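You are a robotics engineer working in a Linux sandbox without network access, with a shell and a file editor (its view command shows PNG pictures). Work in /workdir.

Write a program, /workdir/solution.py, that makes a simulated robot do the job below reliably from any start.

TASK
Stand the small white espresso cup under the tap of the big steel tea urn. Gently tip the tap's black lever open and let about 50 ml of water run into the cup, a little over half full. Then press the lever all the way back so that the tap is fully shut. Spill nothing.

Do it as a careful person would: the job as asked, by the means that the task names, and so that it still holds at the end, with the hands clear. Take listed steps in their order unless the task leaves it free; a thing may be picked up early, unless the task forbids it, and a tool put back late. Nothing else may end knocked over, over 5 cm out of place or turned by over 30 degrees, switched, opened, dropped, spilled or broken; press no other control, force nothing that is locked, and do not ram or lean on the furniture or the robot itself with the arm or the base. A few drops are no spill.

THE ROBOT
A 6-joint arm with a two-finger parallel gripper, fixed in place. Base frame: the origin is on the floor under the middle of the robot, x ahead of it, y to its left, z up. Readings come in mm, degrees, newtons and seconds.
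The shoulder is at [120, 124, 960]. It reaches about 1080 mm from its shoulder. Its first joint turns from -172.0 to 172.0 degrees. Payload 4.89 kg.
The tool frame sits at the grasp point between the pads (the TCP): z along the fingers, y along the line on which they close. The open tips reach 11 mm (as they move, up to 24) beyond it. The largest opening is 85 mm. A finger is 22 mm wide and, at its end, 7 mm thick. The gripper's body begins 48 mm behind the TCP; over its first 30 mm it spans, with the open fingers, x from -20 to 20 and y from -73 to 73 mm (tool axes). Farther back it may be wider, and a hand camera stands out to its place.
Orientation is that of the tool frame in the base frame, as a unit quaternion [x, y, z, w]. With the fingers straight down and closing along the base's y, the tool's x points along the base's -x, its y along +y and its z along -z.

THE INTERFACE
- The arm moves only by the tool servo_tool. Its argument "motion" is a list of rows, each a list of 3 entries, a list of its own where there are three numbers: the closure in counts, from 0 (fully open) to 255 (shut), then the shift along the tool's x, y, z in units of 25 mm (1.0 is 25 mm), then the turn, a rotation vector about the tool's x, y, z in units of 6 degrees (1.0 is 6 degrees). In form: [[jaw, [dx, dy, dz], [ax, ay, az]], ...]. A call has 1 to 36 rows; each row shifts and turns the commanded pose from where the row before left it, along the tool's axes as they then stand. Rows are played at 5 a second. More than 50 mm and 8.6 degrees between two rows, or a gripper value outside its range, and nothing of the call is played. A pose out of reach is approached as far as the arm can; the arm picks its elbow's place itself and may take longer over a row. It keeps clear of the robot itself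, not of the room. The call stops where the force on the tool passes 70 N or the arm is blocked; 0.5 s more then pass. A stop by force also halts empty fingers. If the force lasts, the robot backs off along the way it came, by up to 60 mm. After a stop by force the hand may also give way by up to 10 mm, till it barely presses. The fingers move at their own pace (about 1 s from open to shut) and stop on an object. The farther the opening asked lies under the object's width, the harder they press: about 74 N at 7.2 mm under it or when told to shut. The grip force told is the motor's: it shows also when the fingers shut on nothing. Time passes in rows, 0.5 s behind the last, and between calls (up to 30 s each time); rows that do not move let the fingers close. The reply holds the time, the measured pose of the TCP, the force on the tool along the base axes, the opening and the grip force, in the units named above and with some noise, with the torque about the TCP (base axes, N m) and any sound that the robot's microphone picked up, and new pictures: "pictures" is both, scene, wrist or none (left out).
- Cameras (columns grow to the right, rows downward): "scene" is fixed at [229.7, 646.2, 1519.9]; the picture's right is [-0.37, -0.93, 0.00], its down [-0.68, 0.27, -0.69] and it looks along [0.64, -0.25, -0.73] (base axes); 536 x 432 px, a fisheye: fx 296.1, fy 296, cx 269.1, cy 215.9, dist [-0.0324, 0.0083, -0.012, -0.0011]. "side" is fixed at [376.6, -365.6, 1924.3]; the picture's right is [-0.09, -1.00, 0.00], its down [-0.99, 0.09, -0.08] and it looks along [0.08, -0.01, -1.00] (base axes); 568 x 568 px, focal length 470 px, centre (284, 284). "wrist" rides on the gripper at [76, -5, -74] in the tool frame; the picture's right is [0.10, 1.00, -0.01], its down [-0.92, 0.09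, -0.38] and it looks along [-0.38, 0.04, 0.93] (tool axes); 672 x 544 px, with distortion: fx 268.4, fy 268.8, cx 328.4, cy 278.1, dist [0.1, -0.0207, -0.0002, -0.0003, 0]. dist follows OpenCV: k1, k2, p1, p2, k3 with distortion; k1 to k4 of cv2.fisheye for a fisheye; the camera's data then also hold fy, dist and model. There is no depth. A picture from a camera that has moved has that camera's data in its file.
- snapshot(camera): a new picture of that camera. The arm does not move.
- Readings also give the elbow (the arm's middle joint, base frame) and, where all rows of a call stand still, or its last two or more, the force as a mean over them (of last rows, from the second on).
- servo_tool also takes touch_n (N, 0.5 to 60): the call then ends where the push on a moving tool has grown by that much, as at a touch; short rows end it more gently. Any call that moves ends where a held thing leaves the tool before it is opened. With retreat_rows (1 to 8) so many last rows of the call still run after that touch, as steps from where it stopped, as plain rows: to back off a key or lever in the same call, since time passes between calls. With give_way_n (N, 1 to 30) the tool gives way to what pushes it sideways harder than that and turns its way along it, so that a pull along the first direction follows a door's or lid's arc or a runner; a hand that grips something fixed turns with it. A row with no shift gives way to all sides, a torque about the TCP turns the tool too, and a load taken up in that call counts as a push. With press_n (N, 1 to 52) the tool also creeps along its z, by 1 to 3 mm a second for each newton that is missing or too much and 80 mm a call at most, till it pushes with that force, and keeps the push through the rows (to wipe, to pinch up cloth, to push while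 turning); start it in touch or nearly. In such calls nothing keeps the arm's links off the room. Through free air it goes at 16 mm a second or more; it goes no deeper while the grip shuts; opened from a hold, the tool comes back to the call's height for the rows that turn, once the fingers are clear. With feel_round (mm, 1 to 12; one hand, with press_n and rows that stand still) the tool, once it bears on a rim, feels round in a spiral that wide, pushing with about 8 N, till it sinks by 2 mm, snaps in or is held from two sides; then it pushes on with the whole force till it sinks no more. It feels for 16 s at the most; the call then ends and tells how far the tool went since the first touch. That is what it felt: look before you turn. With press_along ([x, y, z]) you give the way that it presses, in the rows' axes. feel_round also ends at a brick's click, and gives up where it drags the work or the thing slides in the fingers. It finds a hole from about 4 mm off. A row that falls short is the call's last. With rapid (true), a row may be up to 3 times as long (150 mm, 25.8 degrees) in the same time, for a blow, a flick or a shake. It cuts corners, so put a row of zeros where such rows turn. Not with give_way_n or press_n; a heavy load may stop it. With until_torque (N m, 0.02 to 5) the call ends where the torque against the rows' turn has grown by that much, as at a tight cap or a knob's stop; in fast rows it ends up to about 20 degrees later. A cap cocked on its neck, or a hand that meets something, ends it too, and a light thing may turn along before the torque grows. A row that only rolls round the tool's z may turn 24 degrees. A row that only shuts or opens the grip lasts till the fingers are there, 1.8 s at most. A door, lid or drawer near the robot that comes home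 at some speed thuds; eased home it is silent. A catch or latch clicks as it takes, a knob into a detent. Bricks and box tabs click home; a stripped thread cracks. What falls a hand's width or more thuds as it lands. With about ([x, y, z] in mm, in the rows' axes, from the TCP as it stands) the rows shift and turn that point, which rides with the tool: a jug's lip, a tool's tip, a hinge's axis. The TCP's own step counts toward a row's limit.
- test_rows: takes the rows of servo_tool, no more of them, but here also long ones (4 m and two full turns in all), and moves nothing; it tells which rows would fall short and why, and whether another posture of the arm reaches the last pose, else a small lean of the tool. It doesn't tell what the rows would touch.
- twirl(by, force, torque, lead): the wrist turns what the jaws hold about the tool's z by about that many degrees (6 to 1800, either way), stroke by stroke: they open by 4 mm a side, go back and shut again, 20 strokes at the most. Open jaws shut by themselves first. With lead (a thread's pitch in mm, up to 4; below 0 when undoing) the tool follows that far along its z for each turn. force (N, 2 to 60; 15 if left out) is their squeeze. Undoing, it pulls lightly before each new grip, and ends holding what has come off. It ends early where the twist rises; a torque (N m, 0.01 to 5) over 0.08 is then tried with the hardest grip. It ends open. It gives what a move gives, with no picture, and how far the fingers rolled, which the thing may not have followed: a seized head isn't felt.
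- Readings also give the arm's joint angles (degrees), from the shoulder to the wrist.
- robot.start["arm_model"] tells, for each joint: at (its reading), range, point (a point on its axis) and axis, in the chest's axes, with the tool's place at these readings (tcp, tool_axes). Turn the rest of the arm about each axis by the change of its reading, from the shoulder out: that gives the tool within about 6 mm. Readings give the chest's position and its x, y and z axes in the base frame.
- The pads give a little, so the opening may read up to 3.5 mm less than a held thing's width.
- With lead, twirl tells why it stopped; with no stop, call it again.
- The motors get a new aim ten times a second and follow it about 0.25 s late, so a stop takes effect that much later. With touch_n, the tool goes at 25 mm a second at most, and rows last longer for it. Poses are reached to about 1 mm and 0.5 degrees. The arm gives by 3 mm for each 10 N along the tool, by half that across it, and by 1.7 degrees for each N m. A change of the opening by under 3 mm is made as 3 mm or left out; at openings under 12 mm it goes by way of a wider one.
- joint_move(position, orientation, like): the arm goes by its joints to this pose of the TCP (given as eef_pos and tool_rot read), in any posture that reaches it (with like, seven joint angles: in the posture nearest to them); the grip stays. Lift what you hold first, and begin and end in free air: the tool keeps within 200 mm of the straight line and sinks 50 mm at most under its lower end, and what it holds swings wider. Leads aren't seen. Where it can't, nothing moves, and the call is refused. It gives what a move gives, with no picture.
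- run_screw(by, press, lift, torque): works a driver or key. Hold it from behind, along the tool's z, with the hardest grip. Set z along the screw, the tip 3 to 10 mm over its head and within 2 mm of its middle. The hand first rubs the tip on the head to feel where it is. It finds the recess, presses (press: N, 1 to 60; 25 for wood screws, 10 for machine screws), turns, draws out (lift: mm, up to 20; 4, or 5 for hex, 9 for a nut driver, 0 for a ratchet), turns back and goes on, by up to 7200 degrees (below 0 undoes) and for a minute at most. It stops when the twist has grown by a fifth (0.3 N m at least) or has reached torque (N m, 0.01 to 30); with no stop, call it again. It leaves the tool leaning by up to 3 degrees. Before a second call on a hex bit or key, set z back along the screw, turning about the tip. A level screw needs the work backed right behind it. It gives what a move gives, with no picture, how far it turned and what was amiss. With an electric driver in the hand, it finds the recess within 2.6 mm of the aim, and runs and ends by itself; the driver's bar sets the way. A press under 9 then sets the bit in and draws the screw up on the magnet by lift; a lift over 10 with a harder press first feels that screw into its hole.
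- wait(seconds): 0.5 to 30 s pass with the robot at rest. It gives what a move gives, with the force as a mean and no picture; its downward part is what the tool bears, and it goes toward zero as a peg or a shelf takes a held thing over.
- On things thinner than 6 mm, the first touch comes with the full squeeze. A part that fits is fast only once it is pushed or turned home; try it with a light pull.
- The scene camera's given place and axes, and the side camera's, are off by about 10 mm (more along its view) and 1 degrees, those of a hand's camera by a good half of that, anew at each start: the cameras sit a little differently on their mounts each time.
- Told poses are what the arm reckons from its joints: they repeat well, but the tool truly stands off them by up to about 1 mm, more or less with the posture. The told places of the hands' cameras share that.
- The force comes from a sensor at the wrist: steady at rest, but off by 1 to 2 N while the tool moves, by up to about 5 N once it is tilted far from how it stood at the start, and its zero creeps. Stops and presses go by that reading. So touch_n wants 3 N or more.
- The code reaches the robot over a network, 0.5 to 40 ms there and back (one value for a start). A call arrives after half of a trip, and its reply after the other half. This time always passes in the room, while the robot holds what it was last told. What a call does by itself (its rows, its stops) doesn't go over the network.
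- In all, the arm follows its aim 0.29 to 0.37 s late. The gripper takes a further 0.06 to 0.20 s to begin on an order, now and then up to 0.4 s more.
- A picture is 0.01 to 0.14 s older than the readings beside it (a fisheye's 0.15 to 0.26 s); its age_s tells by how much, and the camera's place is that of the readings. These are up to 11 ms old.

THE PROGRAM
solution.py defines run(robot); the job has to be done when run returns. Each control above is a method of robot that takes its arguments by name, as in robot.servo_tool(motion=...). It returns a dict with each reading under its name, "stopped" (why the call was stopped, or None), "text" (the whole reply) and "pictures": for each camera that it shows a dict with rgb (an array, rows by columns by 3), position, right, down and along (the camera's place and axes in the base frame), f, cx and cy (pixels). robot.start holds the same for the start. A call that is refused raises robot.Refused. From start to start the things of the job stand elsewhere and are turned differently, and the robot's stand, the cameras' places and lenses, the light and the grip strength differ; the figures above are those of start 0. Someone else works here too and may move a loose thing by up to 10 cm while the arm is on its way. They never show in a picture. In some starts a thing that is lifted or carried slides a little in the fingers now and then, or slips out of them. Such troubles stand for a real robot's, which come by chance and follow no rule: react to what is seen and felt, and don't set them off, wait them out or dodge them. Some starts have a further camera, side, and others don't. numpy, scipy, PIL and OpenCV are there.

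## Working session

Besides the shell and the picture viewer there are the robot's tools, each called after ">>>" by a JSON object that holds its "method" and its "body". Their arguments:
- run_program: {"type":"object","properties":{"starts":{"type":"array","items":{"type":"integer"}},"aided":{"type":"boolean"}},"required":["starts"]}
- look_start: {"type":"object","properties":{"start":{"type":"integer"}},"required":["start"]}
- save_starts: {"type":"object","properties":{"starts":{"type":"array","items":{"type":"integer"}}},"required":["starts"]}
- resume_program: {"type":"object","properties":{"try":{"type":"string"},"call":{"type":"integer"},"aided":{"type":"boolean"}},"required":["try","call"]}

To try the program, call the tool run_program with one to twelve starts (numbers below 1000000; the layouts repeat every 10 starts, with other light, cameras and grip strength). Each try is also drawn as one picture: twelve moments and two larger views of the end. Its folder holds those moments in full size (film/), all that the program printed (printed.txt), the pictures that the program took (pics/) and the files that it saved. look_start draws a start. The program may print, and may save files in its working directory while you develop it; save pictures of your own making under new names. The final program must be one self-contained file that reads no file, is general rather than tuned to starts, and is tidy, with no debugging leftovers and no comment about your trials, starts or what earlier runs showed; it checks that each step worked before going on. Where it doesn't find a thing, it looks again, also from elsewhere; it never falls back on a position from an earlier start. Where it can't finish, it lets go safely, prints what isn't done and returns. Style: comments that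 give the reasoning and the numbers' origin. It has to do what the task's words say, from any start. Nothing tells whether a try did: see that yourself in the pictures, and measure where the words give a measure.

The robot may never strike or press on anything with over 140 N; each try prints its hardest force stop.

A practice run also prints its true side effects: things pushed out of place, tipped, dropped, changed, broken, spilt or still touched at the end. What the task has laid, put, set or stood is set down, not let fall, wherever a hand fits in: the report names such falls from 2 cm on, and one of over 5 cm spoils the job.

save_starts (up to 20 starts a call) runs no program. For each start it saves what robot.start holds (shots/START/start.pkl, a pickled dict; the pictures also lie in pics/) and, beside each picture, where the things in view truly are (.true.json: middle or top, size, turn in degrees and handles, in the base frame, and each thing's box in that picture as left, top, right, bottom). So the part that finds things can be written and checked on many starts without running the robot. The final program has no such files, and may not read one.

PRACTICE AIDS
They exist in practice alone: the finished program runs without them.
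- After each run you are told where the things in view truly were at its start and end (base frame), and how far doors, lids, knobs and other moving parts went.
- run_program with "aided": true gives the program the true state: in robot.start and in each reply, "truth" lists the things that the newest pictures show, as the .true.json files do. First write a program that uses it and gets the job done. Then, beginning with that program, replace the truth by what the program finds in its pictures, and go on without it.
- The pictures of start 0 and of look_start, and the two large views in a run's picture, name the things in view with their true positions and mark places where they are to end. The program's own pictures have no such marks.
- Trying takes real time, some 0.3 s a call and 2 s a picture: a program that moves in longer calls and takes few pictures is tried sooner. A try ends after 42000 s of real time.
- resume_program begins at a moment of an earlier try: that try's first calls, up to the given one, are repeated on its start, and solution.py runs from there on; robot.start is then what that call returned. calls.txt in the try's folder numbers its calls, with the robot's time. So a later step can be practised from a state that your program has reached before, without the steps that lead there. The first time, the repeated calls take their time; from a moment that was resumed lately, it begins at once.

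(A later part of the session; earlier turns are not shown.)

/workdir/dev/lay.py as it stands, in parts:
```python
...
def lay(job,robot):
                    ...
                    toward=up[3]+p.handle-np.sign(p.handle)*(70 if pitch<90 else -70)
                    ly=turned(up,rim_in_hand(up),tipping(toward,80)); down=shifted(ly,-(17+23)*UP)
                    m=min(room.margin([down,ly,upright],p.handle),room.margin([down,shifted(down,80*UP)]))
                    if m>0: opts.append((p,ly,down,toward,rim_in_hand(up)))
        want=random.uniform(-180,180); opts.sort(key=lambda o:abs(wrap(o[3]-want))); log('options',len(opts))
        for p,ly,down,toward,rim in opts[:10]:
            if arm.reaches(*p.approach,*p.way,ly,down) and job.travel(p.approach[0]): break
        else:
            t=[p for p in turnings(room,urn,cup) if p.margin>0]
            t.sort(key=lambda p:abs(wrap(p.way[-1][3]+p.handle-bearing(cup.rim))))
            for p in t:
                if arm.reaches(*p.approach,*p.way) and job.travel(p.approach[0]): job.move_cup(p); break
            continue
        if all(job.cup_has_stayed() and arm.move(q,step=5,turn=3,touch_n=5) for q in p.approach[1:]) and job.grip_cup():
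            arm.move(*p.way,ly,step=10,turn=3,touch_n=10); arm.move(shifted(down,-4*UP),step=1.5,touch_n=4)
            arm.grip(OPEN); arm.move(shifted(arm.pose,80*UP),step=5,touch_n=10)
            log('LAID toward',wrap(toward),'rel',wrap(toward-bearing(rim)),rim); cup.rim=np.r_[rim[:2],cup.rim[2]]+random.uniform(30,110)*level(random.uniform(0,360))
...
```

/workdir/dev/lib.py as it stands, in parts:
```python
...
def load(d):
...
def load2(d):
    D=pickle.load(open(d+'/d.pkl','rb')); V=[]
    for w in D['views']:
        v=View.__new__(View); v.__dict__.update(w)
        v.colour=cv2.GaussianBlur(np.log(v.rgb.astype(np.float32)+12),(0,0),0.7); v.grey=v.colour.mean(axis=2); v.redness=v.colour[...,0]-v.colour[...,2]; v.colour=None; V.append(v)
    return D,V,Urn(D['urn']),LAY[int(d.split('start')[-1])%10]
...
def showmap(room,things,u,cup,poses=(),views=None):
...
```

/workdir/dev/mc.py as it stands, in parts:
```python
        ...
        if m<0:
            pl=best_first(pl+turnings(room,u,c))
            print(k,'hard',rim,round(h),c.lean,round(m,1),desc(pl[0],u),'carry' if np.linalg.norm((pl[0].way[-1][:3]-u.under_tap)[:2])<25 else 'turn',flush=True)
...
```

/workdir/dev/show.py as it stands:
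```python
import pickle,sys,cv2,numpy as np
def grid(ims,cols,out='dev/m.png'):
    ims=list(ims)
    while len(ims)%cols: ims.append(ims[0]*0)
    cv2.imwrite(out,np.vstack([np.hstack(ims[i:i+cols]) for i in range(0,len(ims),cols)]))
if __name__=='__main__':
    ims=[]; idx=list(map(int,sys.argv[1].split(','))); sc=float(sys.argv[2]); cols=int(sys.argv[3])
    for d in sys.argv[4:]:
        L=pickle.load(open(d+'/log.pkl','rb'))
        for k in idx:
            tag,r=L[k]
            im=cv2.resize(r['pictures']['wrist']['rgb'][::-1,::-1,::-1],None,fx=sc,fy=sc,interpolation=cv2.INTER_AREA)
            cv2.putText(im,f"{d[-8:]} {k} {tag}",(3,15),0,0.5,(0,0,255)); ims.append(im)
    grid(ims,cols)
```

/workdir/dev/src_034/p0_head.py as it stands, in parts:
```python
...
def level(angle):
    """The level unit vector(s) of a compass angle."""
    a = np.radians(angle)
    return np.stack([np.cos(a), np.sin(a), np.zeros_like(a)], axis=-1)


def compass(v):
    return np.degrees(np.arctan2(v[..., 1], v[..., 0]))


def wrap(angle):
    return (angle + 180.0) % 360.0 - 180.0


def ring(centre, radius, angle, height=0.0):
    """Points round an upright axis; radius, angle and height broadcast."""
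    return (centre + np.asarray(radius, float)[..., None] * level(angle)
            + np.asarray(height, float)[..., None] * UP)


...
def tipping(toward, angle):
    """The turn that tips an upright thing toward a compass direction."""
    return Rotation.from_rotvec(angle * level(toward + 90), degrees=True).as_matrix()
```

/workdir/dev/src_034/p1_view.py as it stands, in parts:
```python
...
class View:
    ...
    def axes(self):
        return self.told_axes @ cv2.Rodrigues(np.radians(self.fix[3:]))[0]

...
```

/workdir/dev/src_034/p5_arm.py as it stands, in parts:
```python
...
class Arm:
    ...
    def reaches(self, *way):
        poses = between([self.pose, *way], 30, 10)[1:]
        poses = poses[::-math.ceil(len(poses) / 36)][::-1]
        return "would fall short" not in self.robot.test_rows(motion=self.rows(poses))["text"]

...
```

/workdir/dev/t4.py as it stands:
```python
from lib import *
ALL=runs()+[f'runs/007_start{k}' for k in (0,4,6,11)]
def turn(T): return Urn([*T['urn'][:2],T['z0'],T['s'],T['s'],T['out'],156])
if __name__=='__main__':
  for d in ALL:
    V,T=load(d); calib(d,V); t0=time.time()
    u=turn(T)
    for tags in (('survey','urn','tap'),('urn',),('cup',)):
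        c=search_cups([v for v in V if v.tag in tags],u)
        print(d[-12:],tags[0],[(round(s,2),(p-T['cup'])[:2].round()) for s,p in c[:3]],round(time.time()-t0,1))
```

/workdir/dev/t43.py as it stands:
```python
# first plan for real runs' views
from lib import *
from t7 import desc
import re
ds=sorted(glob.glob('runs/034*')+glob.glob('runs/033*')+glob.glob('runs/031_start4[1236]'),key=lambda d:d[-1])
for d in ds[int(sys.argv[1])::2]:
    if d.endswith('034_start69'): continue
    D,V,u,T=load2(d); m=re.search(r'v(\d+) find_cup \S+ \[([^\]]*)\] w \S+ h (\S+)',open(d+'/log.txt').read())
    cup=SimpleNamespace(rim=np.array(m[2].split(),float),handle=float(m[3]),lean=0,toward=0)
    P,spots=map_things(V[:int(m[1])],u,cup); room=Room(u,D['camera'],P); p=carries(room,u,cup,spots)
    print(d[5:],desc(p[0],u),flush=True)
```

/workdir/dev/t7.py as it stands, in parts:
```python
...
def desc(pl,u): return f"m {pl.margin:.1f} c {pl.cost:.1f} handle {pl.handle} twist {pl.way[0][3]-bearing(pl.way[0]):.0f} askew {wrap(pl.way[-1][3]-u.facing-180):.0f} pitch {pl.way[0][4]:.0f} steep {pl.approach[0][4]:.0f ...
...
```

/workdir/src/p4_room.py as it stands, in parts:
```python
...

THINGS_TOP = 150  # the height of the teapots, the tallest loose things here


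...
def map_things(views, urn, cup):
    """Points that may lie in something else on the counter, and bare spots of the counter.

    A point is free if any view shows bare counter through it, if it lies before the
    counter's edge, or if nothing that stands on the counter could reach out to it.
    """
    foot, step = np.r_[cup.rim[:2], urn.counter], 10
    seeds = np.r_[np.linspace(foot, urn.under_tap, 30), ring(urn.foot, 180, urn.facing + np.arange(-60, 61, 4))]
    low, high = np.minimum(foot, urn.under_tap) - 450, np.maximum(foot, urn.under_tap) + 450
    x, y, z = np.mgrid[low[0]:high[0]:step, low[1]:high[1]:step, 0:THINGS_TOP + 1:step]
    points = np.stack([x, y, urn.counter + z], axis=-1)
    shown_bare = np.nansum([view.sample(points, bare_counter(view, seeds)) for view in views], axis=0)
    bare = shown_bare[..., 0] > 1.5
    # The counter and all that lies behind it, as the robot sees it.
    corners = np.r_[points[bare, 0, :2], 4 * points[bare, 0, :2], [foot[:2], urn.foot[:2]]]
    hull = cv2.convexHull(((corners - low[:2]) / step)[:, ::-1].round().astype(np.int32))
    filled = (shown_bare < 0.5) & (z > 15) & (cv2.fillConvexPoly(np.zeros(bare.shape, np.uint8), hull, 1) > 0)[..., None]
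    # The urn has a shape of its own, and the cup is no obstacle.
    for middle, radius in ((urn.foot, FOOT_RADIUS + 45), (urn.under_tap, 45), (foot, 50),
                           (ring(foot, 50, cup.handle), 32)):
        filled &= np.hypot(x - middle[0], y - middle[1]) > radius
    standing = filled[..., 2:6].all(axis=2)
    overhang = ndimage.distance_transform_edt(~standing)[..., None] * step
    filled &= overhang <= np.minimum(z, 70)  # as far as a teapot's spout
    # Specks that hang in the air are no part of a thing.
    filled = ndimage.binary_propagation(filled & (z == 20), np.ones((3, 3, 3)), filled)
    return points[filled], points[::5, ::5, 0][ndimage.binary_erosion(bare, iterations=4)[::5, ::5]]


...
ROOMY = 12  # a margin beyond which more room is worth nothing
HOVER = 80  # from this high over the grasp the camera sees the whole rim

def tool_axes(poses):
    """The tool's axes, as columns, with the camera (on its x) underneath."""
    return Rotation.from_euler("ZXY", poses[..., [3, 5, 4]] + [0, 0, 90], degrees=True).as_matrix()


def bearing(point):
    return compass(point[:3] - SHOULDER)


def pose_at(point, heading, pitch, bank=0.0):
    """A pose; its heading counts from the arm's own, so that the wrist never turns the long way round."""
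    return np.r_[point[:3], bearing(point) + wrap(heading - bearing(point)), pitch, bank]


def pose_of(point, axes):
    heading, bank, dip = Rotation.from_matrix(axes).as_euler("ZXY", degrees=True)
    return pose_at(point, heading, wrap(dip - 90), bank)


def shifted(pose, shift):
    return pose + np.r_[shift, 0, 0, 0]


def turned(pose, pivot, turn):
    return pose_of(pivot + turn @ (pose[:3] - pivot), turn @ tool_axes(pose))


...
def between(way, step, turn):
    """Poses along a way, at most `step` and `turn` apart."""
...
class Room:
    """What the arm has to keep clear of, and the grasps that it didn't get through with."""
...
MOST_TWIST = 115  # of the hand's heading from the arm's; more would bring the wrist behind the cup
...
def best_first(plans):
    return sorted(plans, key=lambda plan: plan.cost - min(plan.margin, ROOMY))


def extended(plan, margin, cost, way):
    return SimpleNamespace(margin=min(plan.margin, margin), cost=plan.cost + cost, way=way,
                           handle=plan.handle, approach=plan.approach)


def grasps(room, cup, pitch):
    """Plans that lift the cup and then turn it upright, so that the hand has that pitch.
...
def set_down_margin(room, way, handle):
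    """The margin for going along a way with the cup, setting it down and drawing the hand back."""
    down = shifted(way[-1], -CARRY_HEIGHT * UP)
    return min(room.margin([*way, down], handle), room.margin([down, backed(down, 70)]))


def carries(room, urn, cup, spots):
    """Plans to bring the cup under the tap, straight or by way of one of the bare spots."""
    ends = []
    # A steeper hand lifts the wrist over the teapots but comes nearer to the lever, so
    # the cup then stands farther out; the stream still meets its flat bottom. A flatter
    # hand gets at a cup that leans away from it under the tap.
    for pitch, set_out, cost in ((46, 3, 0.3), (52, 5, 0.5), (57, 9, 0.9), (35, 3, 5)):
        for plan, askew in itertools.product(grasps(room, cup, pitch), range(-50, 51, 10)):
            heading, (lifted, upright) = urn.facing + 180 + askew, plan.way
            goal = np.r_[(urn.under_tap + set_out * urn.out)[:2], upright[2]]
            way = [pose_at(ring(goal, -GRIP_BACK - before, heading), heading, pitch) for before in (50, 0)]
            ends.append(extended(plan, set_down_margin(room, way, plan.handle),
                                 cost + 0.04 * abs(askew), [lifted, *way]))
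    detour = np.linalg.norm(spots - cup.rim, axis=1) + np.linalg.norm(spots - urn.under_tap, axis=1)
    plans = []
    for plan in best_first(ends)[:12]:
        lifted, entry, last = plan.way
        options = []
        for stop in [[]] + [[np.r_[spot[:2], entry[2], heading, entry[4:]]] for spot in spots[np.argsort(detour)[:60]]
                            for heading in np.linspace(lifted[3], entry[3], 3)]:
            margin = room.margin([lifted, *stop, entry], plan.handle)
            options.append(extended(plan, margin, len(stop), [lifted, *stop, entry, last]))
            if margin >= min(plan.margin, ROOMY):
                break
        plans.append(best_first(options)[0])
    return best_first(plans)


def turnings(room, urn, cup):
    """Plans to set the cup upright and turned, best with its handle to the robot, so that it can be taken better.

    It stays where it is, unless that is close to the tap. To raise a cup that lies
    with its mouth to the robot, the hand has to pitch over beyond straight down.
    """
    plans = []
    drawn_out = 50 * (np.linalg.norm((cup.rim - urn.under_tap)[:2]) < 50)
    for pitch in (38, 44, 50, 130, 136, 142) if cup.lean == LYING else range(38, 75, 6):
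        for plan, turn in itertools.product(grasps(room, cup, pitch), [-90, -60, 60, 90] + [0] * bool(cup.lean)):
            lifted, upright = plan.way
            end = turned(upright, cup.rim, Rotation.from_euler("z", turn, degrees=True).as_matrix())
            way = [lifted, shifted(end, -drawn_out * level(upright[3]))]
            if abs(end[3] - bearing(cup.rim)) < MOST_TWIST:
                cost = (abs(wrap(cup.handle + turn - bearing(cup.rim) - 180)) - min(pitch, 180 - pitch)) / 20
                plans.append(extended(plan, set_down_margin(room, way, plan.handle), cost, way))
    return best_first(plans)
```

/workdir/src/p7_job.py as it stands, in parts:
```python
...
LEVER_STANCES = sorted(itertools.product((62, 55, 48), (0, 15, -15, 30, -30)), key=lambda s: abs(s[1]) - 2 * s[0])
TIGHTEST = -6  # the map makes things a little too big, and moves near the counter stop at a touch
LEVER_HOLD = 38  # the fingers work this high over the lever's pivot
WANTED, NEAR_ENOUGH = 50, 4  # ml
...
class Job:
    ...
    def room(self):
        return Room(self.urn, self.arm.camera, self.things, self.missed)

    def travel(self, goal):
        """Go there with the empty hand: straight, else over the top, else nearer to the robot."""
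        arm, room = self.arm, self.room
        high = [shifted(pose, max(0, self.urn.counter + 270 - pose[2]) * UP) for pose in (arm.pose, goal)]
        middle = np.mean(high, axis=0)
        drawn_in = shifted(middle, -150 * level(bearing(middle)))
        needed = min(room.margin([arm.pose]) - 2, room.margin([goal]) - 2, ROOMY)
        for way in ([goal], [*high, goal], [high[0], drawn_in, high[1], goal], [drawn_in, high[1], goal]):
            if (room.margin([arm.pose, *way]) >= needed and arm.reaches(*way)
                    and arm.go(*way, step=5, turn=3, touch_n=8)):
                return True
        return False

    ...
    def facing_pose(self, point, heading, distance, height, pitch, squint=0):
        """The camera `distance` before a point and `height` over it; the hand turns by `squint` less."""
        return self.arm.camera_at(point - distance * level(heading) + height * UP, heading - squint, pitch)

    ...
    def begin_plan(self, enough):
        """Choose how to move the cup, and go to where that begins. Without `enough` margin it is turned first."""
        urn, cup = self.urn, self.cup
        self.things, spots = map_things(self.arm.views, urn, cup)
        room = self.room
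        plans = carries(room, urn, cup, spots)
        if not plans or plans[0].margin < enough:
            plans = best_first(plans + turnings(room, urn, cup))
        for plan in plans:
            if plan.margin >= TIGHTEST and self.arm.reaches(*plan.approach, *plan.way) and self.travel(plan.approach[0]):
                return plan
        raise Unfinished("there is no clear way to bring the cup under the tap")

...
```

```bash
cd /workdir && cat > dev/t44.py <<'E'
from lib import *
from t7 import desc
import re
ims=[]
for d in sys.argv[1:]:
    D,V,u,T=load2(d); m=re.search(r'v(\d+) find_cup \S+ \[([^\]]*)\] w \S+ h (\S+)',open(d+'/log.txt').read())
    cup=SimpleNamespace(rim=np.array(m[2].split(),float),handle=float(m[3]),lean=0,toward=0)
    P,spots=map_things(V[:int(m[1])],u,cup); room=Room(u,D['camera'],P); p=carries(room,u,cup,spots)
    print(desc(p[0],u))
    for pitch,so in ((35,3),(46,3),(52,5),(57,9)):
        row=[]
        for askew in range(-70,71,10):
            h=u.facing+180+askew; goal=np.r_[(u.under_tap+so*u.out)[:2],cup.rim[2]+14]
            row.append(round(set_down_margin(room,[pose_at(ring(goal,-5-b,h),h,pitch) for b in (50,0)],-145)))
        print(pitch,row,[(g.handle,round(g.margin)) for g in grasps(room,cup,pitch)])
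    ims.append(showmap(room,P,u,cup,p[0].way,V[:int(m[1])]))
grid(ims,len(ims))
E
timeout 300 python dev/t44.py runs/034_start61 runs/033_start51 | sed 's/np.float64//g'
```

```text
m -23.0 c 4.0 handle -145.0 twist 55 askew -10 pitch 57 steep 80 n 3
35 [-14, -30, -47, -62, -68, -67, -67, -72, -70, -53, -46, -45, -41, -38, -32] [(-180.0, -14), (-168.0, -10), (-156.0, 4), (-145.0, 4), (-134.0, 4), (-124.0, 4), (-58.0, 4), (-50.0, 4), (-40.0, 4), (-25.0, 4), (0.0, 4), (156.0, 4), (168.0, 0)]
46 [-30, -46, -62, -69, -70, -70, -66, -61, -52, -40, -34, -31, -30, -31, -24] [(-180.0, 28), (-168.0, 28), (-156.0, 28), (-145.0, 28), (-134.0, 28), (-124.0, 28), (-58.0, 28), (-50.0, 28), (-40.0, 28), (-25.0, 28), (0.0, 28), (156.0, 28), (168.0, 28)]
52 [-25, -39, -46, -48, -48, -47, -43, -37, -29, -31, -32, -30, -34, -31, -19] [(-180.0, 36), (-168.0, 36), (-156.0, 36), (-145.0, 36), (-134.0, 36), (-124.0, 36), (-58.0, 36), (-50.0, 36), (-40.0, 36), (-25.0, 36), (0.0, 36), (156.0, 36), (168.0, 36)]
57 [-13, -22, -26, -28, -28, -27, -23, -27, -29, -31, -32, -28, -31, -31, -20] [(-180.0, 36), (-168.0, 36), (-156.0, 36), (-145.0, 36), (-134.0, 36), (-124.0, 36), (-58.0, 36), (-50.0, 36), (-40.0, 36), (-25.0, 36), (0.0, 36), (156.0, 36), (168.0, 36)]
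m -4.2 c 5.6 handle -145.0 twist 56 askew -50 pitch 57 steep 80 n 3
35 [-11, -8, 0, -9, -22, -27, -39, -44, -50, -67, -58, -48, -48, -47, -42] [(-180.0, 10), (-168.0, 10), (-156.0, 10), (-145.0, 10), (-134.0, 10), (-124.0, 10), (-58.0, 10), (-50.0, 10), (-40.0, 10), (-25.0, 10), (0.0, 10), (156.0, 10), (168.0, 10)]
46 [-8, -7, -5, -23, -38, -52, -58, -62, -52, -41, -33, -28, -39, -43, -46] [(-180.0, 32), (-168.0, 32), (-156.0, 32), (-145.0, 32), (-134.0, 32), (-124.0, 32), (-58.0, 32), (-50.0, 32), (-40.0, 32), (-25.0, 32), (0.0, 32), (156.0, 32), (168.0, 32)]
52 [-5, -5, -8, -24, -38, -44, -44, -38, -29, -33, -31, -28, -41, -45, -48] [(-180.0, 35), (-168.0, 35), (-156.0, 35), (-145.0, 35), (-134.0, 35), (-124.0, 35), (-58.0, 35), (-50.0, 35), (-40.0, 35), (-25.0, 35), (0.0, 35), (156.0, 35), (168.0, 35)]
57 [-3, -2, -4, -17, -25, -26, -24, -21, -30, -30, -32, -30, -36, -42, -42] [(-180.0, 35), (-168.0, 35), (-156.0, 35), (-145.0, 35), (-134.0, 35), (-124.0, 35), (-58.0, 35), (-50.0, 35), (-40.0, 35), (-25.0, 35), (0.0, 35), (156.0, 35), (168.0, 35)]/workdir/dev/lib.py:68: RuntimeWarning: All-NaN slice encountered
  g=np.nanmedian([v.sample(P) for v in views],axis=0); im[:]=np.nan_to_num(np.exp(g)-12).clip(0,255)[...,None]
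```

View /workdir/dev/m.png

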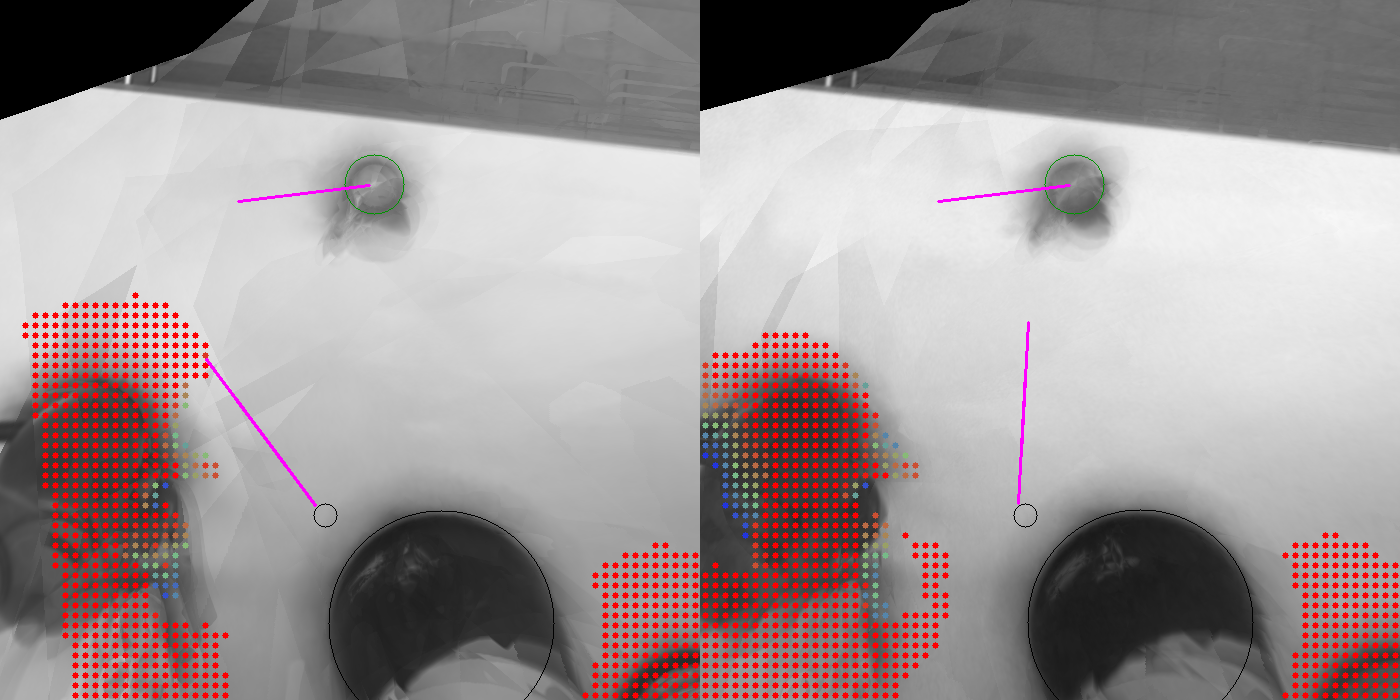

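```bash
cd /workdir && python - <<'E'
from dev.sub import sub
sub('src/p4_room.py',
("""    overhang = ndimage.distance_transform_edt(~standing)[..., None] * step
    filled &= overhang <= np.minimum(z, 70)  # as far as a teapot's spout
""","""    overhang = step * (ndimage.distance_transform_edt(~standing) - ndimage.distance_transform_edt(standing))
    filled &= overhang[..., None] <= np.where(z <= SPOUTS_TOP, np.minimum(z, 70), -30)
"""),
("""THINGS_TOP = 150  # the height of the teapots, the tallest loose things here
""","""# The teapots are the tallest loose things here. Their spouts reach out by 70 mm;
# higher up there are only the lids' knobs, over their middles.
SPOUTS_TOP, THINGS_TOP = 120, 150
"""),
("range(-50, 51, 10)","range(-60, 61, 10)"))
E
run2(){ (timeout 280 python dev/t43.py 0 > /tmp/a0 2>&1 &  timeout 280 python dev/t43.py 1 > /tmp/a1 2>&1; wait); cat /tmp/a0 /tmp/a1 | sort -k1.11; }
cat >> dev/t43.py <<'E'
    print(d[5:],'   knob gaps',[round(room.things.query(t['handles'][0])[0]) for (n,_),t in T['all'].items() if n=='teapot lid' and np.linalg.norm(t['centre']-u.under_tap)<430])
E
run2 | paste - - | sed 's/\t0.._start..//'
```

```text
034_start60    knob gaps [3, 5]    knob gaps [3, 6]
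033_start40 m 5.2 c 3.0 handle -180.0 twist -57 askew -30 pitch 52 steep 80 n 3 m 5.3 c 3.3 handle -180.0 twist -55 askew -40 pitch 52 steep 80 n 3
034_start61    knob gaps [5, 27]    knob gaps [7, 10]
031_start41    knob gaps [8, 26] m 0.1 c 4.8 handle -145.0 twist 56 askew -30 pitch 57 steep 80 n 3
031_start41 m 0.2 c 4.8 handle -145.0 twist 56 askew -30 pitch 57 steep 80 n 3 m 0.5 c 4.8 handle -145.0 twist 55 askew -30 pitch 57 steep 80 n 3
031_start42    knob gaps [4]    knob gaps [4]
033_start52    knob gaps [5] m 4.1 c 7.2 handle -40.0 twist 33 askew -20 pitch 52 steep 80 n 3
033_start52 m 5.4 c 7.2 handle -40.0 twist 33 askew -20 pitch 52 steep 80 n 3 m 5.5 c 7.2 handle -40.0 twist 33 askew -20 pitch 52 steep 80 n 3
034_start63    knob gaps [6, 1]    knob gaps [6, 4]
034_start63 m 6.6 c 3.9 handle 145.0 twist -64 askew -10 pitch 46 steep 80 n 3 m 8.0 c 4.0 handle 145.0 twist -66 askew -10 pitch 46 steep 80 n 3
034_start44    knob gaps [6, 5]    knob gaps [7, 5]
034_start44 m 6.1 c 3.3 handle 145.0 twist -62 askew 0 pitch 46 steep 80 n 3 m 6.3 c 3.5 handle 145.0 twist -62 askew 0 pitch 52 steep 80 n 3
033_start55    knob gaps []    knob gaps []
033_start55 m 6.9 c 7.8 handle 40.0 twist -31 askew 40 pitch 46 steep 80 n 3 m 8.0 c 7.8 handle 40.0 twist -33 askew 40 pitch 46 steep 80 n 3
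031_start46    knob gaps []    knob gaps []
034_start66 m 5.2 c 4.0 handle 145.0 twist -71 askew -0 pitch 52 steep 80 n 3 m 7.7 c 3.9 handle 145.0 twist -73 askew 0 pitch 46 steep 80 n 3
033_start47    knob gaps [6]    knob gaps [7]
033_start47 m 5.7 c 1.5 handle -180.0 twist -50 askew 0 pitch 52 steep 80 n 3 m 5.7 c 1.5 handle -180.0 twist -50 askew 0 pitch 52 steep 80 n 3
034_start68    knob gaps [5, 6] m 2.1 c 2.1 handle -180.0 twist -10 askew -40 pitch 52 steep 80 n 3
033_start39    knob gaps [4, 5]    knob gaps [5, 6]
033_start49 m 2.6 c 6.3 handle 145.0 twist -57 askew 50 pitch 52 steep 80 n 4 m 5.3 c 5.8 handle 145.0 twist -55 askew 40 pitch 52 steep 80 n 4
```

```bash
cd /workdir && cat > dev/t45.py <<'E'
from lib import *
ims=[]
for d in sys.argv[1:]:
    D,V,u,T=load2(d); cup=SimpleNamespace(**D['cup'])
    P,spots=map_things(V,u,cup); room=Room(u,D['camera'],P); bare=Room(u,D['camera'],np.zeros((1,3)))
    print(d,cup.rim,'rel',round(wrap(cup.toward-bearing(cup.rim))),'side',wrap(cup.handle-cup.toward)); G=[]
    for pitch in (26,32,38,44,50,130,136,142,148):
        g=[(int(g.handle),round(g.margin),round(b.margin)) for g,b in zip(grasps(room,cup,pitch),grasps(bare,cup,pitch)) if b.margin>-25]
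        if g: print('  ',pitch,g)
    t=turnings(room,u,cup); c=carries(room,u,cup,spots); print('  turn',t and round(t[0].margin),'carry',c and round(c[0].margin))
    ims.append(cv2.resize(showmap(room,P,u,cup,t[0].way if t else [],V[-6:]),None,fx=.7,fy=.7,interpolation=cv2.INTER_AREA))
grid(ims,len(ims))
E
timeout 300 python dev/t45.py runs/036_start2{1,6,8} 2>&1 | grep -v "Warn\|nanmedian"
```

```text
runs/036_start21 [ 455.   -412.95  935.69] rel -5 side -72.0
   26 [(-145, -24, -24), (-134, -18, -18), (-124, -15, -15), (-58, 9, 9), (-50, 3, 3), (-40, -4, -4), (-25, -12, -12), (0, -23, -23)]
   32 [(-145, -24, -24), (-134, -19, -19), (-124, -15, -15), (-58, 9, 9), (-50, 3, 3), (-40, -4, -4), (-25, -13, -13), (0, -23, -23)]
   38 [(-145, -24, -24), (-134, -19, -19), (-124, -15, -15), (-58, 8, 8), (-50, 2, 2), (-40, -4, -4), (-25, -13, -13), (0, -23, -23)]
   44 [(-145, -24, -24), (-134, -19, -19), (-124, -15, -15), (-58, 8, 8), (-50, 2, 2), (-40, -4, -4), (-25, -13, -13), (0, -23, -23)]
   50 [(-145, -25, -25), (-134, -19, -19), (-124, -15, -15), (-58, 8, 8), (-50, 2, 2), (-40, -5, -5), (-25, -13, -13), (0, -24, -24)]
   130 [(-180, -24, -24), (168, -19, -19)]
   136 [(-180, -23, -23), (168, -18, -18)]
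   142 [(-180, -23, -23), (168, -18, -18)]
   148 [(-180, -23, -23), (168, -18, -18)]
  turn -16 carry -16
runs/036_start26 [633.44   2.34 921.26] rel 138 side -72.0
   26 [(-40, -5, -5), (-25, -53, -13)]
   32 [(-40, -15, -5), (-25, -62, -14)]
   38 [(-40, -28, -5), (-25, -67, -14)]
   44 [(-40, -43, -5), (-25, -67, -14)]
   50 [(-40, -46, -5), (-25, -60, -14)]
   130 [(40, -22, -22), (50, -19, -19), (58, -15, -15), (124, -12, 6), (134, -35, -1), (145, -51, -9), (156, -70, -14), (168, -70, -22)]
   136 [(40, -22, -22), (50, -19, -19), (58, -15, -15), (124, 0, 6), (134, -28, -1), (145, -49, -8), (156, -69, -14), (168, -71, -19)]
   142 [(40, -21, -21), (50, -18, -18), (58, -15, -15), (124, 6, 6), (134, -12, -1), (145, -45, -8), (156, -70, -14), (168, -68, -19)]
   148 [(40, -21, -21), (50, -18, -18), (58, -15, -15), (124, 6, 6), (134, -1, -1), (145, -33, -8), (156, -61, -14), (168, -66, -19)]
  turn -15 carry -22
runs/036_start28 [ 770.07 -376.88  915.27] rel -98 side -72.0
   26 [(-134, -20, -20), (-124, -16, -16), (-58, 8, 8)]
   32 [(-134, -20, -20), (-124, -16, -16), (-58, 7, 7)]
   38 [(-134, -20, -20), (-124, -16, -16), (-58, 7, 7)]
   44 [(-134, -20, -20), (-124, -17, -17), (-58, 7, 7)]
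   50 [(-134, -20, -20), (-124, -17, -17), (-58, 7, 7)]
   130 [(124, 5, 5), (134, -2, -2), (145, -16, -16)]
   136 [(124, 5, 5), (134, -2, -2)]
   142 [(124, 6, 6), (134, -2, -2)]
   148 [(124, 6, 6), (134, -7, -7)]
  turn 7 carry 3
```

View /workdir/dev/m.png

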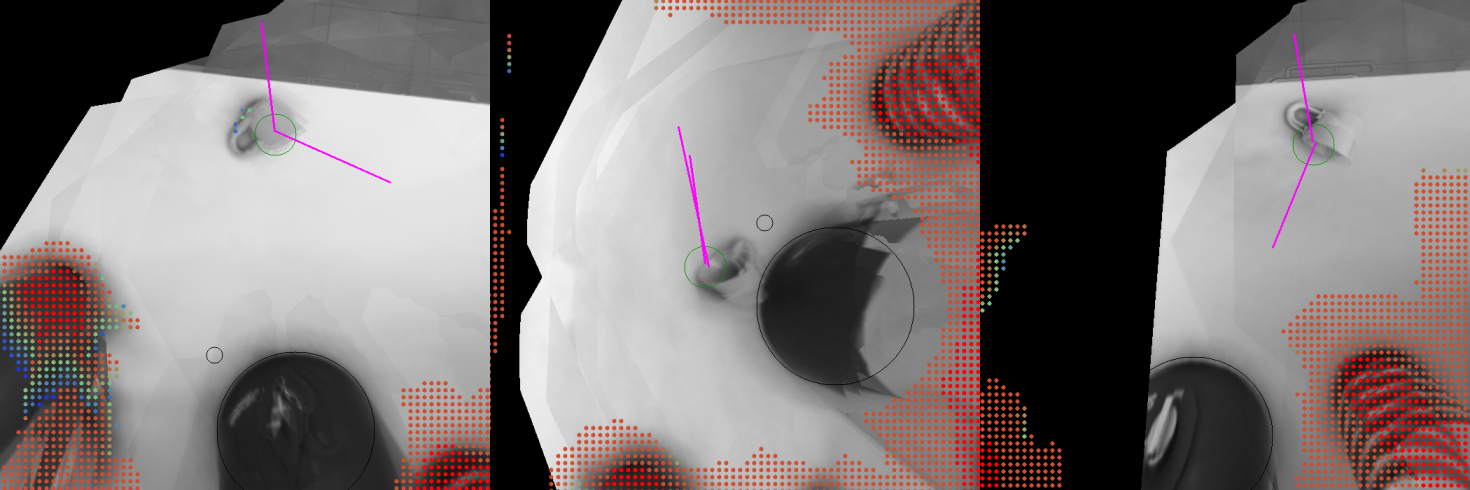

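```bash
cd /workdir && timeout 60 python dev/moves.py 'runs/036*' | grep -B3 MOVED | grep "start\|MOVED" | cut -c1-110; tac runs/036_start28/log.txt | sed -n '/begin_plan RAISED/,/find_cup/p' | tac | cut -c1-260 | head -8;  tac runs/036_start28/log.txt | sed -n '/begin_plan RAISED/,/find_cup/p' | wc -l; tail -22 runs/036_start28/calls.txt | tr '\n' ';'
```

```text
036_start25
   MOVED 94 dir-head 17 dir-handle 60 dyaw 23 tilt 0->80 hand over rim 77->21 
036_start28
   MOVED 107 dir-head 20 dir-handle -117 dyaw 9 tilt 0->80 hand over rim 76->19 
036_start29
   MOVED 72 dir-head -46 dir-handle -13 dyaw -3 tilt 0->0 hand over rim 73->18 
== 299.6 v35 find_cup None [ 770.1 -376.9  915.3] w 0.97 h 162.0 lean 80 s 1.20 off 382.1
120 test would fall short: row 8, 9, 10, 11, 12, 13, 14 (row 8: joint 3 at its end (1 is at the shoulder); short by 5.0 mm and 10.0 degrees; another posture of the arm reaches the last pose)
121 test would fall short: row 7, 8, 9, 10, 11, 12, 13, 14, 15 (row 7: joint 3 at its end (1 is at the shoulder); short by 3.0 mm and 5.0 degrees; another posture of the arm reaches the last pose)
122 test would fall short: row 8, 9, 10, 11, 12, 13 (row 8: joint 3 at its end (1 is at the shoulder); short by 3.0 mm and 6.0 degrees; another posture of the arm reaches the last pose)
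123 test would fall short: row 7, 8, 9, 10, 11, 12, 13, 14, 15 (row 7: joint 3 at its end (1 is at the shoulder); short by 3.0 mm and 5.0 degrees; another posture of the arm reaches the last pose)
124 test would fall short: row 7, 8, 9, 10, 11, 12, 13, 14, 15 (row 7: joint 3 at its end (1 is at the shoulder); short by 3.0 mm and 5.0 degrees; another posture of the arm reaches the last pose)
125 test would fall short: row 7, 8, 9, 10, 11, 12, 13, 14, 15 (row 7: joint 3 at its end (1 is at the shoulder); short by 3.0 mm and 5.0 degrees; another posture of the arm reaches the last pose)
126 test would fall short: row 7, 8, 9, 10, 11, 12, 13, 14, 15 (row 7: joint 3 at its end (1 is at the shoulder); short by 3.0 mm and 5.0 degrees; another posture of the arm reaches the last pose)
14
110 264.2 s snapshot;111 288.7 s test_rows;112 293.3 s servo_tool;113 293.4 s snapshot;114 293.4 s test_rows;115 296.4 s servo_tool;116 296.5 s snapshot;117 296.6 s test_rows;118 299.6 s servo_tool;119 299.6 s snapshot;120 308.2 s test_rows;121 308.2 s test_rows;122 308.2 s test_rows;123 308.2 s test_rows;124 308.3 s test_rows;125 308.3 s test_rows;126 308.3 s test_rows;127 308.4 s test_rows;128 308.4 s test_rows;129 308.4 s test_rows;130 308.4 s test_rows;131 308.4 s test_rows;
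```

```bash
cd /workdir && python - <<'E'
import pickle,glob
s=pickle.load(open(sorted(glob.glob('shots/*/start.pkl'))[0],'rb'))
m=s['arm_model']; print(m if not isinstance(m,dict) else {k:v for k,v in m.items() if k!='joints'})
for j in (m.get('joints',[]) if isinstance(m,dict) else []): print(j)
E
tac runs/036_start28/log.txt | sed -n '/begin_plan RAISED/,/find_cup/p' | tac | cut -c1-260 | tail -6; cat runs/0*/log.txt | grep -o "joint . at its end" | sort | uniq -c
```

```text
{'at': [-25.7, -10.07, 0.0, 79.52, 69.44, 89.97, -25.58], 'range': [[-170.0, 170.0], [-95.0, 112.0], [0.0, 0.0], [2.0, 164.0], [-66.0, 273.0], [-170.0, 170.0], [-175.0, 175.0]], 'point': [[60.0, 0.0, 0.0], [119.9, 124.3, 0.0], [119.9, 124.3, 0.0], [-3.9, 38.5, 418.5], [326.8, -120.7, 556.1], [381.9, -6.2, 556.1], [472.0, -49.6, 456.0]], 'axis': [[0.0, 0.0, 1.0], [0.4337, 0.901, 0.0], [0.0, 0.0, 0.0], [0.4337, 0.901, 0.0], [-0.4337, -0.901, 0.0], [-0.901, 0.4337, 0.0001], [0.0001, 0.0005, -1.0]], 'slides': [False, False, False, False, False, False, False], 'tcp': [472.0, -49.5, 314.0], 'tool_axes': [[-1.0, 0.0022, -0.0001], [0.0022, 1.0, 0.0005], [0.0001, 0.0005, -1.0]]}
127 test would fall short: row 7, 8, 9, 10, 11, 12, 13, 14, 15 (row 7: joint 3 at its end (1 is at the shoulder); short by 3.0 mm and 5.0 degrees; another posture of the arm reaches the last pose)
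128 test would fall short: row 8, 9, 10, 11, 12, 13, 14 (row 8: joint 3 at its end (1 is at the shoulder); short by 5.0 mm and 10.0 degrees; another posture of the arm reaches the last pose)
129 test would fall short: row 7, 8, 9, 10, 11, 12, 13, 14, 15 (row 7: joint 3 at its end (1 is at the shoulder); short by 3.0 mm and 5.0 degrees; another posture of the arm reaches the last pose)
130 test would fall short: row 8, 9, 10, 11, 12, 13 (row 8: joint 3 at its end (1 is at the shoulder); short by 3.0 mm and 6.0 degrees; another posture of the arm reaches the last pose)
131 test would fall short: row 4, 5, 6, 7, 8 (row 4: joint 3 at its end (1 is at the shoulder); short by 3.0 mm and 5.0 degrees; another posture of the arm reaches the last pose)
begin_plan RAISED Unfinished('there is no clear way to bring the cup under the tap')
     15 joint 3 at its end
```

```bash
cd /workdir && cat > dev/t46.py <<'E'
from lib import *
M=pickle.load(open(sorted(glob.glob('shots/*/start.pkl'))[0],'rb'))['arm_model']
def fk(q):
    p=np.array(M['tcp']); A=np.array(M['tool_axes']).T
    for k in (6,5,4,3,1,0):
        R=Rotation.from_rotvec(np.array(M['axis'][k])*(q[k]-M['at'][k]),degrees=True).as_matrix(); c=np.array(M['point'][k]); p=c+R@(p-c); A=R@A
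    return p+[0,0,960],A
def track(way):
    q=np.array(M['at']); out=[]
    for w in between([pose_of(*fk(q)),*way],30,10):
        q=least_squares(lambda q:np.r_[fk(q)[0]-w[:3],100*(fk(q)[1]-tool_axes(w)).ravel()],q).x
        if any(np.allclose(w,x) for x in way): out.append(np.r_[w,q].round())
    return np.array(out)
if __name__=='__main__':
    D,V,u,T=load2('runs/036_start28'); cup=SimpleNamespace(**D['cup'])
    P,spots=map_things(V,u,cup); room=Room(u,D['camera'],P)
    c=carries(room,u,cup,spots); print([(round(p.margin),p.way[0][4].round()) for p in c]); print(track([*c[0].approach,*c[0].way]))
E
timeout 200 python dev/t46.py | sed 's/np.float64//g'
```

```text
[(3, (132.0)), (1, (137.0)), (0, (137.0)), (-1, (137.0)), (-2, (132.0)), (-3, (126.0)), (-2, (137.0)), (-5, (137.0)), (-6, (132.0)), (-2, (115.0)), (-8, (126.0)), (-20, (115.0))]
[[ 7.73e+02 -3.75e+02  1.00e+03 -1.28e+02  1.32e+02 -1.40e+01 -4.80e+01  5.30e+01  4.25e+13  3.80e+01  6.90e+01  5.10e+01  7.80e+01]
 [ 7.73e+02 -3.75e+02  9.44e+02 -1.28e+02  1.32e+02 -1.40e+01 -4.80e+01  5.40e+01  1.53e+14  4.40e+01  7.60e+01  5.10e+01  7.80e+01]
 [ 7.73e+02 -3.75e+02  9.20e+02 -1.28e+02  1.32e+02 -1.40e+01 -4.80e+01  5.40e+01  4.87e+14  4.60e+01  7.90e+01  5.10e+01  7.80e+01]
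 [ 7.73e+02 -3.75e+02  9.20e+02 -1.28e+02  1.32e+02 -1.40e+01 -4.80e+01  5.40e+01  4.87e+14  4.60e+01  7.90e+01  5.10e+01  7.80e+01]
 [ 7.73e+02 -3.75e+02  9.61e+02 -1.28e+02  1.32e+02 -1.40e+01 -4.80e+01  5.30e+01  1.82e+15  4.30e+01  7.40e+01  5.10e+01  7.80e+01]
 [ 5.22e+02 -6.05e+02  9.54e+02 -9.80e+01  5.20e+01  0.00e+00 -5.50e+01  3.40e+01 -5.00e+14  9.00e+01  1.54e+02  1.15e+02  3.60e+01]
 [ 5.15e+02 -6.54e+02  9.54e+02 -9.80e+01  5.20e+01  0.00e+00 -5.80e+01  3.80e+01 -4.41e+15  8.30e+01  1.52e+02  1.13e+02  3.30e+01]]
```

```bash
cd /workdir && grep "^118 " runs/036_start28/log.txt | cut -c1-60; cat > /tmp/t.py <<'E'
import sys; sys.path.insert(0,'dev')
from t46 import *
D,V,u,T=load2('runs/036_start28'); v=V[-1]; print(v.place,compass(v.axes[:,2]))
j=Job.__new__(Job); j.arm=Arm.__new__(Arm); j.arm.camera=D['camera']; rim=D['cup']['rim']
a=j.facing_pose(rim,bearing(rim)+45,130,195,72,18); print(a)
W=between([a,np.array([773,-375,1000,-128,132,-14.]),np.array([773,-375,920,-128,132,-14.])],30,10)
print(track(list(W))[:,[0,1,2,3,4,6,7,9,10,11,12]].astype(int))
E
timeout 200 python /tmp/t.py
```

```text
118 299.6 12  [748.4, -425.9, 1063.7] [-0.6, 0.6, -0.1] 85.1
[ 647.95 -415.44 1111.73] -5.636507929848257
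[ 747.17 -426.19 1063.19   -0.96   72.      0.  ]
[[ 747 -426 1063   -1   72  -45   35   60  108   78  -43]
 [ 749 -423 1059   -9   76  -43   36   58  107   83  -33]
 [ 751 -419 1055  -18   80  -42   38   54  103   88  -24]
 [ 752 -416 1051  -26   84  -40   41   49   97   91  -14]
 [ 754 -413 1046  -35   88  -39   44   43   89   94   -4]
 [ 756 -409 1042  -43   92  -39   49   34   81   94    5]
 [ 758 -406 1038  -52   96  -39   55   23   71   94   14]
 [ 759 -402 1034  -60  100  -39   67   -3   53   92   22]
 [ 761 -399 1029  -69  104  -39   67   -3   53   92   22]
 [ 763 -395 1025  -77  108  -39   67   -3   53   92   22]
 [ 764 -392 1021  -86  112  -39   67   -3   53   92   22]
 [ 766 -389 1017  -94  116  -39   67   -3   53   92   22]
 [ 768 -385 1013 -103  120  -39   67   -3   53   92   22]
 [ 770 -382 1008 -111  124  -39   67   -3   53   92   22]
 [ 771 -378 1004 -120  128  -39   67   -3   53   92   22]
 [ 773 -375 1000 -128  132  -39   67   -3   53   92   22]
 [ 773 -375  973 -128  132  -39   67   -3   53   92   22]
 [ 773 -375  947 -128  132  -39   67   -3   53   92   22]
 [ 773 -375  920 -128  132  -39   67   -3   53   92   22]]
```

```bash
cd /workdir && cat > /tmp/ed4.py <<'E'
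import sys; sys.path.insert(0,'.')
from dev.sub import sub
s=open('src/p4_room.py').read()
s=s[:s.index('def turnings(')]+'''def turnings(room, urn, cup, spots):
    """Plans to set the cup upright and turned, best with its handle to the robot, so that it can be taken better.

    It stays where it is, unless that is close to the tap or too tight. To raise a cup
    that lies with its mouth to the robot, the hand has to pitch over beyond straight down.
    """
    plans = []
    drawn_out = 50 * (np.linalg.norm((cup.rim - urn.under_tap)[:2]) < 50)
    to_spots = sorted((spots[np.linalg.norm(spots - urn.under_tap, axis=1) > 70] - cup.rim) * [1, 1, 0],
                      key=np.linalg.norm)[:16]
    for pitch in (32, 40, 48, 132, 140, 148) if cup.lean == LYING else range(38, 75, 6):
        for plan, turn in itertools.product(grasps(room, cup, pitch), [-90, -60, 60, 90] + [0] * bool(cup.lean)):
            lifted, upright = plan.way
            end = turned(upright, cup.rim, Rotation.from_euler("z", turn, degrees=True).as_matrix())
            if plan.margin < TIGHTEST or abs(end[3] - bearing(cup.rim)) > MOST_TWIST:
                continue
            cost = (abs(wrap(cup.handle + turn - bearing(cup.rim) - 180)) - min(pitch, 180 - pitch)) / 20
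            for shift in [-drawn_out * level(upright[3]), *to_spots]:
                way = [lifted, shifted(end, shift)]
                margin = set_down_margin(room, way, plan.handle)
                plans.append(extended(plan, margin, cost + np.linalg.norm(shift) / 50, way))
                if margin >= min(plan.margin, ROOMY):
                    break
    return best_first(plans)[:20]
'''
open('src/p4_room.py','w').write(s)
sub('src/p4_room.py',
("""    for middle, radius in ((urn.foot, FOOT_RADIUS + 45), (urn.under_tap, 45), (foot, 50),
                           (ring(foot, 50, cup.handle), 32)):
""","""    body, handle = cup.rim + ring(0, [0, 50], cup.handle, -CUP_HEIGHT / 2) @ tipping(cup.toward, cup.lean).T
    for middle, radius in ((urn.foot, FOOT_RADIUS + 45), (urn.under_tap, 45), (body, 55), (handle, 35)):
"""),
("HOVER = 80 ","TIGHTEST = -6  # the map makes things a little too big, and moves near the counter stop at a touch\nHOVER = 80 "))
sub('src/p7_job.py',
("TIGHTEST = -6  # the map makes things a little too big, and moves near the counter stop at a touch\n",""),
("turnings(room, urn, cup))","turnings(room, urn, cup, spots))"),
("self.arm.reaches(*plan.approach, *plan.way) and self.travel(plan.approach[0])","self.travel(plan.approach[0]) and self.arm.reaches(*plan.approach, *plan.way)"),
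("[drawn_in, high[1], goal]):","[drawn_in, high[1], goal],\n                    [drawn_in, goal]):"))
E
python /tmp/ed4.py; sed -i 's/turnings(room,urn,cup)/turnings(room,urn,cup,spots)/' dev/lay.py; sed -i 's/turnings(room,u,c)/turnings(room,u,c,spots)/' dev/mc*.py;  sed -i 's/turnings(room,u,cup)/turnings(room,u,cup,spots)/' dev/t45.py
cat > dev/mc3.py <<'E'
from lib import *
import re
ds=[f'runs/034_start{s}' for s in (60,61,62,63,44,65,66,67,68)]+['runs/033_start49']
for d in ds[int(sys.argv[1])::2]:
    D,V,u,T=load2(d); m=re.search(r'v(\d+) find_cup \S+ \[([^\]]*)\] w \S+ h (\S+)',open(d+'/log.txt').read()); t0=time.time(); rng=np.random.default_rng(int(d[-1]))
    cup0=SimpleNamespace(rim=np.array(m[2].split(),float),handle=float(m[3]),lean=0,toward=0)
    P,spots=map_things(V,u,cup0); room=Room(u,D['camera'],P); ms=[]
    while len(ms)<int(sys.argv[2]):
        rim=ring(cup0.rim,rng.uniform(50,120),rng.uniform(0,360)); rim[2]=u.counter+30; h=rng.uniform(0,360)
        c=SimpleNamespace(rim=rim,handle=h+rng.choice([-72,72]),toward=h,lean=LYING)
        B=rim+ring(0,[0,0,50],c.handle,[-10,-35,-22])@tipping(h,80).T
        if min((room.urn.query(B)[0]-[34,28,19]).min(),(room.things.query(B)[0]-[34,28,19]).min())<0 or np.linalg.norm((spots-rim)[:,:2],axis=1).min()>70: continue
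        pl=carries(room,u,c,spots); m=pl[0].margin if pl else -99
        if m<0: t=turnings(room,u,c,spots); m=max(m,t[0].margin if t else -99)
        ms.append(round(m))
        if m<-6: print('   ',d[-1],rim.round(),'rel',round(wrap(h-bearing(rim))),'urn',round(room.urn.query(rim)[0]),'things',round(room.things.query(rim)[0]),{p:round(max([g.margin for g in grasps(room,c,p)],default=-99)) for p in (-20,0,15,32,148,165,180,200)})
    print(d[-1],sorted(ms),round((time.time()-t0)/len(ms),1),flush=True)
E
(timeout 570 python dev/mc3.py 0 12 > /tmp/a0 2>&1 &  timeout 570 python dev/mc3.py 1 12 > /tmp/a1 2>&1; wait); cat /tmp/a0 /tmp/a1
```

```text
    0 [ 633. -618.  913.] rel -94 urn 97 things 112 {-20: -16, 0: -16, 15: -35, 32: -48, 148: -56, 165: -44, 180: -31, 200: -33}
    0 [ 573. -601.  913.] rel 62 urn 85 things 162 {-20: -16, 0: -16, 15: -15, 32: -16, 148: -12, 165: -5, 180: -33, 200: -40}
    0 [ 514. -614.  913.] rel -73 urn 81 things 179 {-20: 7, 0: 7, 15: -18, 32: -31, 148: -37, 165: -23, 180: -19, 200: -1}
    0 [ 619. -564.  913.] rel 38 urn 135 things 165 {-20: 7, 0: 8, 15: 9, 32: -13, 148: -76, 165: -64, 180: -50, 200: -38}
    0 [ 484. -642.  913.] rel -56 urn 68 things 165 {-20: -5, 0: 0, 15: -12, 32: -18, 148: -101, 165: -73, 180: -65, 200: -23}
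    0 [ 531. -621.  913.] rel -118 urn 68 things 184 {-20: -16, 0: -16, 15: -15, 32: -17, 148: -19, 165: -14, 180: -15, 200: -15}
0 [-46, -26, -20, -20, -20, -20, 1, 1, 1, 2, 6, 7] 3.2
    2 [ 577. -590.  906.] rel 37 urn 145 things 185 {-20: 7, 0: 8, 15: 5, 32: -6, 148: -65, 165: -57, 180: -45, 200: -43}
    2 [ 697. -585.  906.] rel -38 urn 224 things 124 {-20: 7, 0: 8, 15: 9, 32: -16, 148: -179, 165: -145, 180: -91, 200: -15}
2 [-33, -20, 1, 1, 1, 1, 2, 4, 4, 4, 4, 6] 2.2
    4 [ 735. -454.  930.] rel 82 urn 221 things 173 {-20: -6, 0: -13, 15: -15, 32: -16, 148: -27, 165: -21, 180: -12, 200: -14}
    4 [ 770. -414.  930.] rel -52 urn 274 things 172 {-20: 7, 0: 8, 15: -4, 32: -16, 148: -47, 165: -31, 180: 7, 200: 6}
4 [-20, -20, 1, 1, 2, 6, 6, 6, 6, 6, 6, 7] 4.2
    6 [567. -52. 923.] rel 50 urn 139 things 194 {-20: 7, 0: 8, 15: 9, 32: -16, 148: -27, 165: 7, 180: 7, 200: 6}
    6 [622. -91. 923.] rel 26 urn 88 things 173 {-20: 7, 0: 8, 15: 9, 32: -13, 148: -20, 165: -21, 180: -15, 200: -48}
    6 [667.  69. 923.] rel -55 urn 81 things 202 {-20: 7, 0: 8, 15: 2, 32: -6, 148: -49, 165: -52, 180: -25, 200: -15}
    6 [679.  17. 923.] rel -112 urn 44 things 228 {-20: -16, 0: -16, 15: -15, 32: -16, 148: -42, 165: -31, 180: -46, 200: -44}
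6 [-23, -20, -16, -11, -5, 1, 6, 6, 6, 6, 6, 6] 4.8
8 [1, 1, 6, 6, 6, 6, 6, 6, 6, 6, 7, 7] 1.7
1 [0, 0, 0, 6, 6, 6, 6, 6, 6, 7, 7, 7] 1.8
3 [-5, 1, 1, 1, 1, 5, 6, 6, 6, 7, 7, 7] 1.9
5 [1, 6, 6, 6, 6, 7, 7, 7, 7, 7, 7, 7] 2.5
    7 [ 238. -482.  911.] rel 40 urn 268 things 63 {-20: -14, 0: -5, 15: -4, 32: -5, 148: -16, 165: -31, 180: -46, 200: -47}
    7 [ 229. -509.  911.] rel -109 urn 249 things 47 {-20: -16, 0: -16, 15: -19, 32: -34, 148: -36, 165: -30, 180: -24, 200: -4}
    7 [ 371. -571.  911.] rel -68 urn 142 things 181 {-20: 7, 0: 8, 15: 9, 32: -15, 148: -22, 165: 7, 180: 7, 200: 6}
7 [-40, -16, -11, 0, 0, 5, 5, 5, 5, 5, 6, 6] 4.5
    9 [ 300. -524.  927.] rel 179 urn 203 things 37 {-20: -30, 0: -26, 15: -24, 32: -27, 148: -19, 165: -10, 180: -7, 200: -8}
    9 [ 172. -434.  927.] rel -63 urn 338 things 54 {-20: 5, 0: -9, 15: -15, 32: -16, 148: -29, 165: -24, 180: -11, 200: 1}
    9 [ 322. -441.  927.] rel -84 urn 274 things 89 {-20: 7, 0: 8, 15: -2, 32: -16, 148: -26, 165: -7, 180: -1, 200: 6}
9 [-33, -20, -20, 1, 1, 4, 6, 6, 6, 7, 7, 7] 3.2
```

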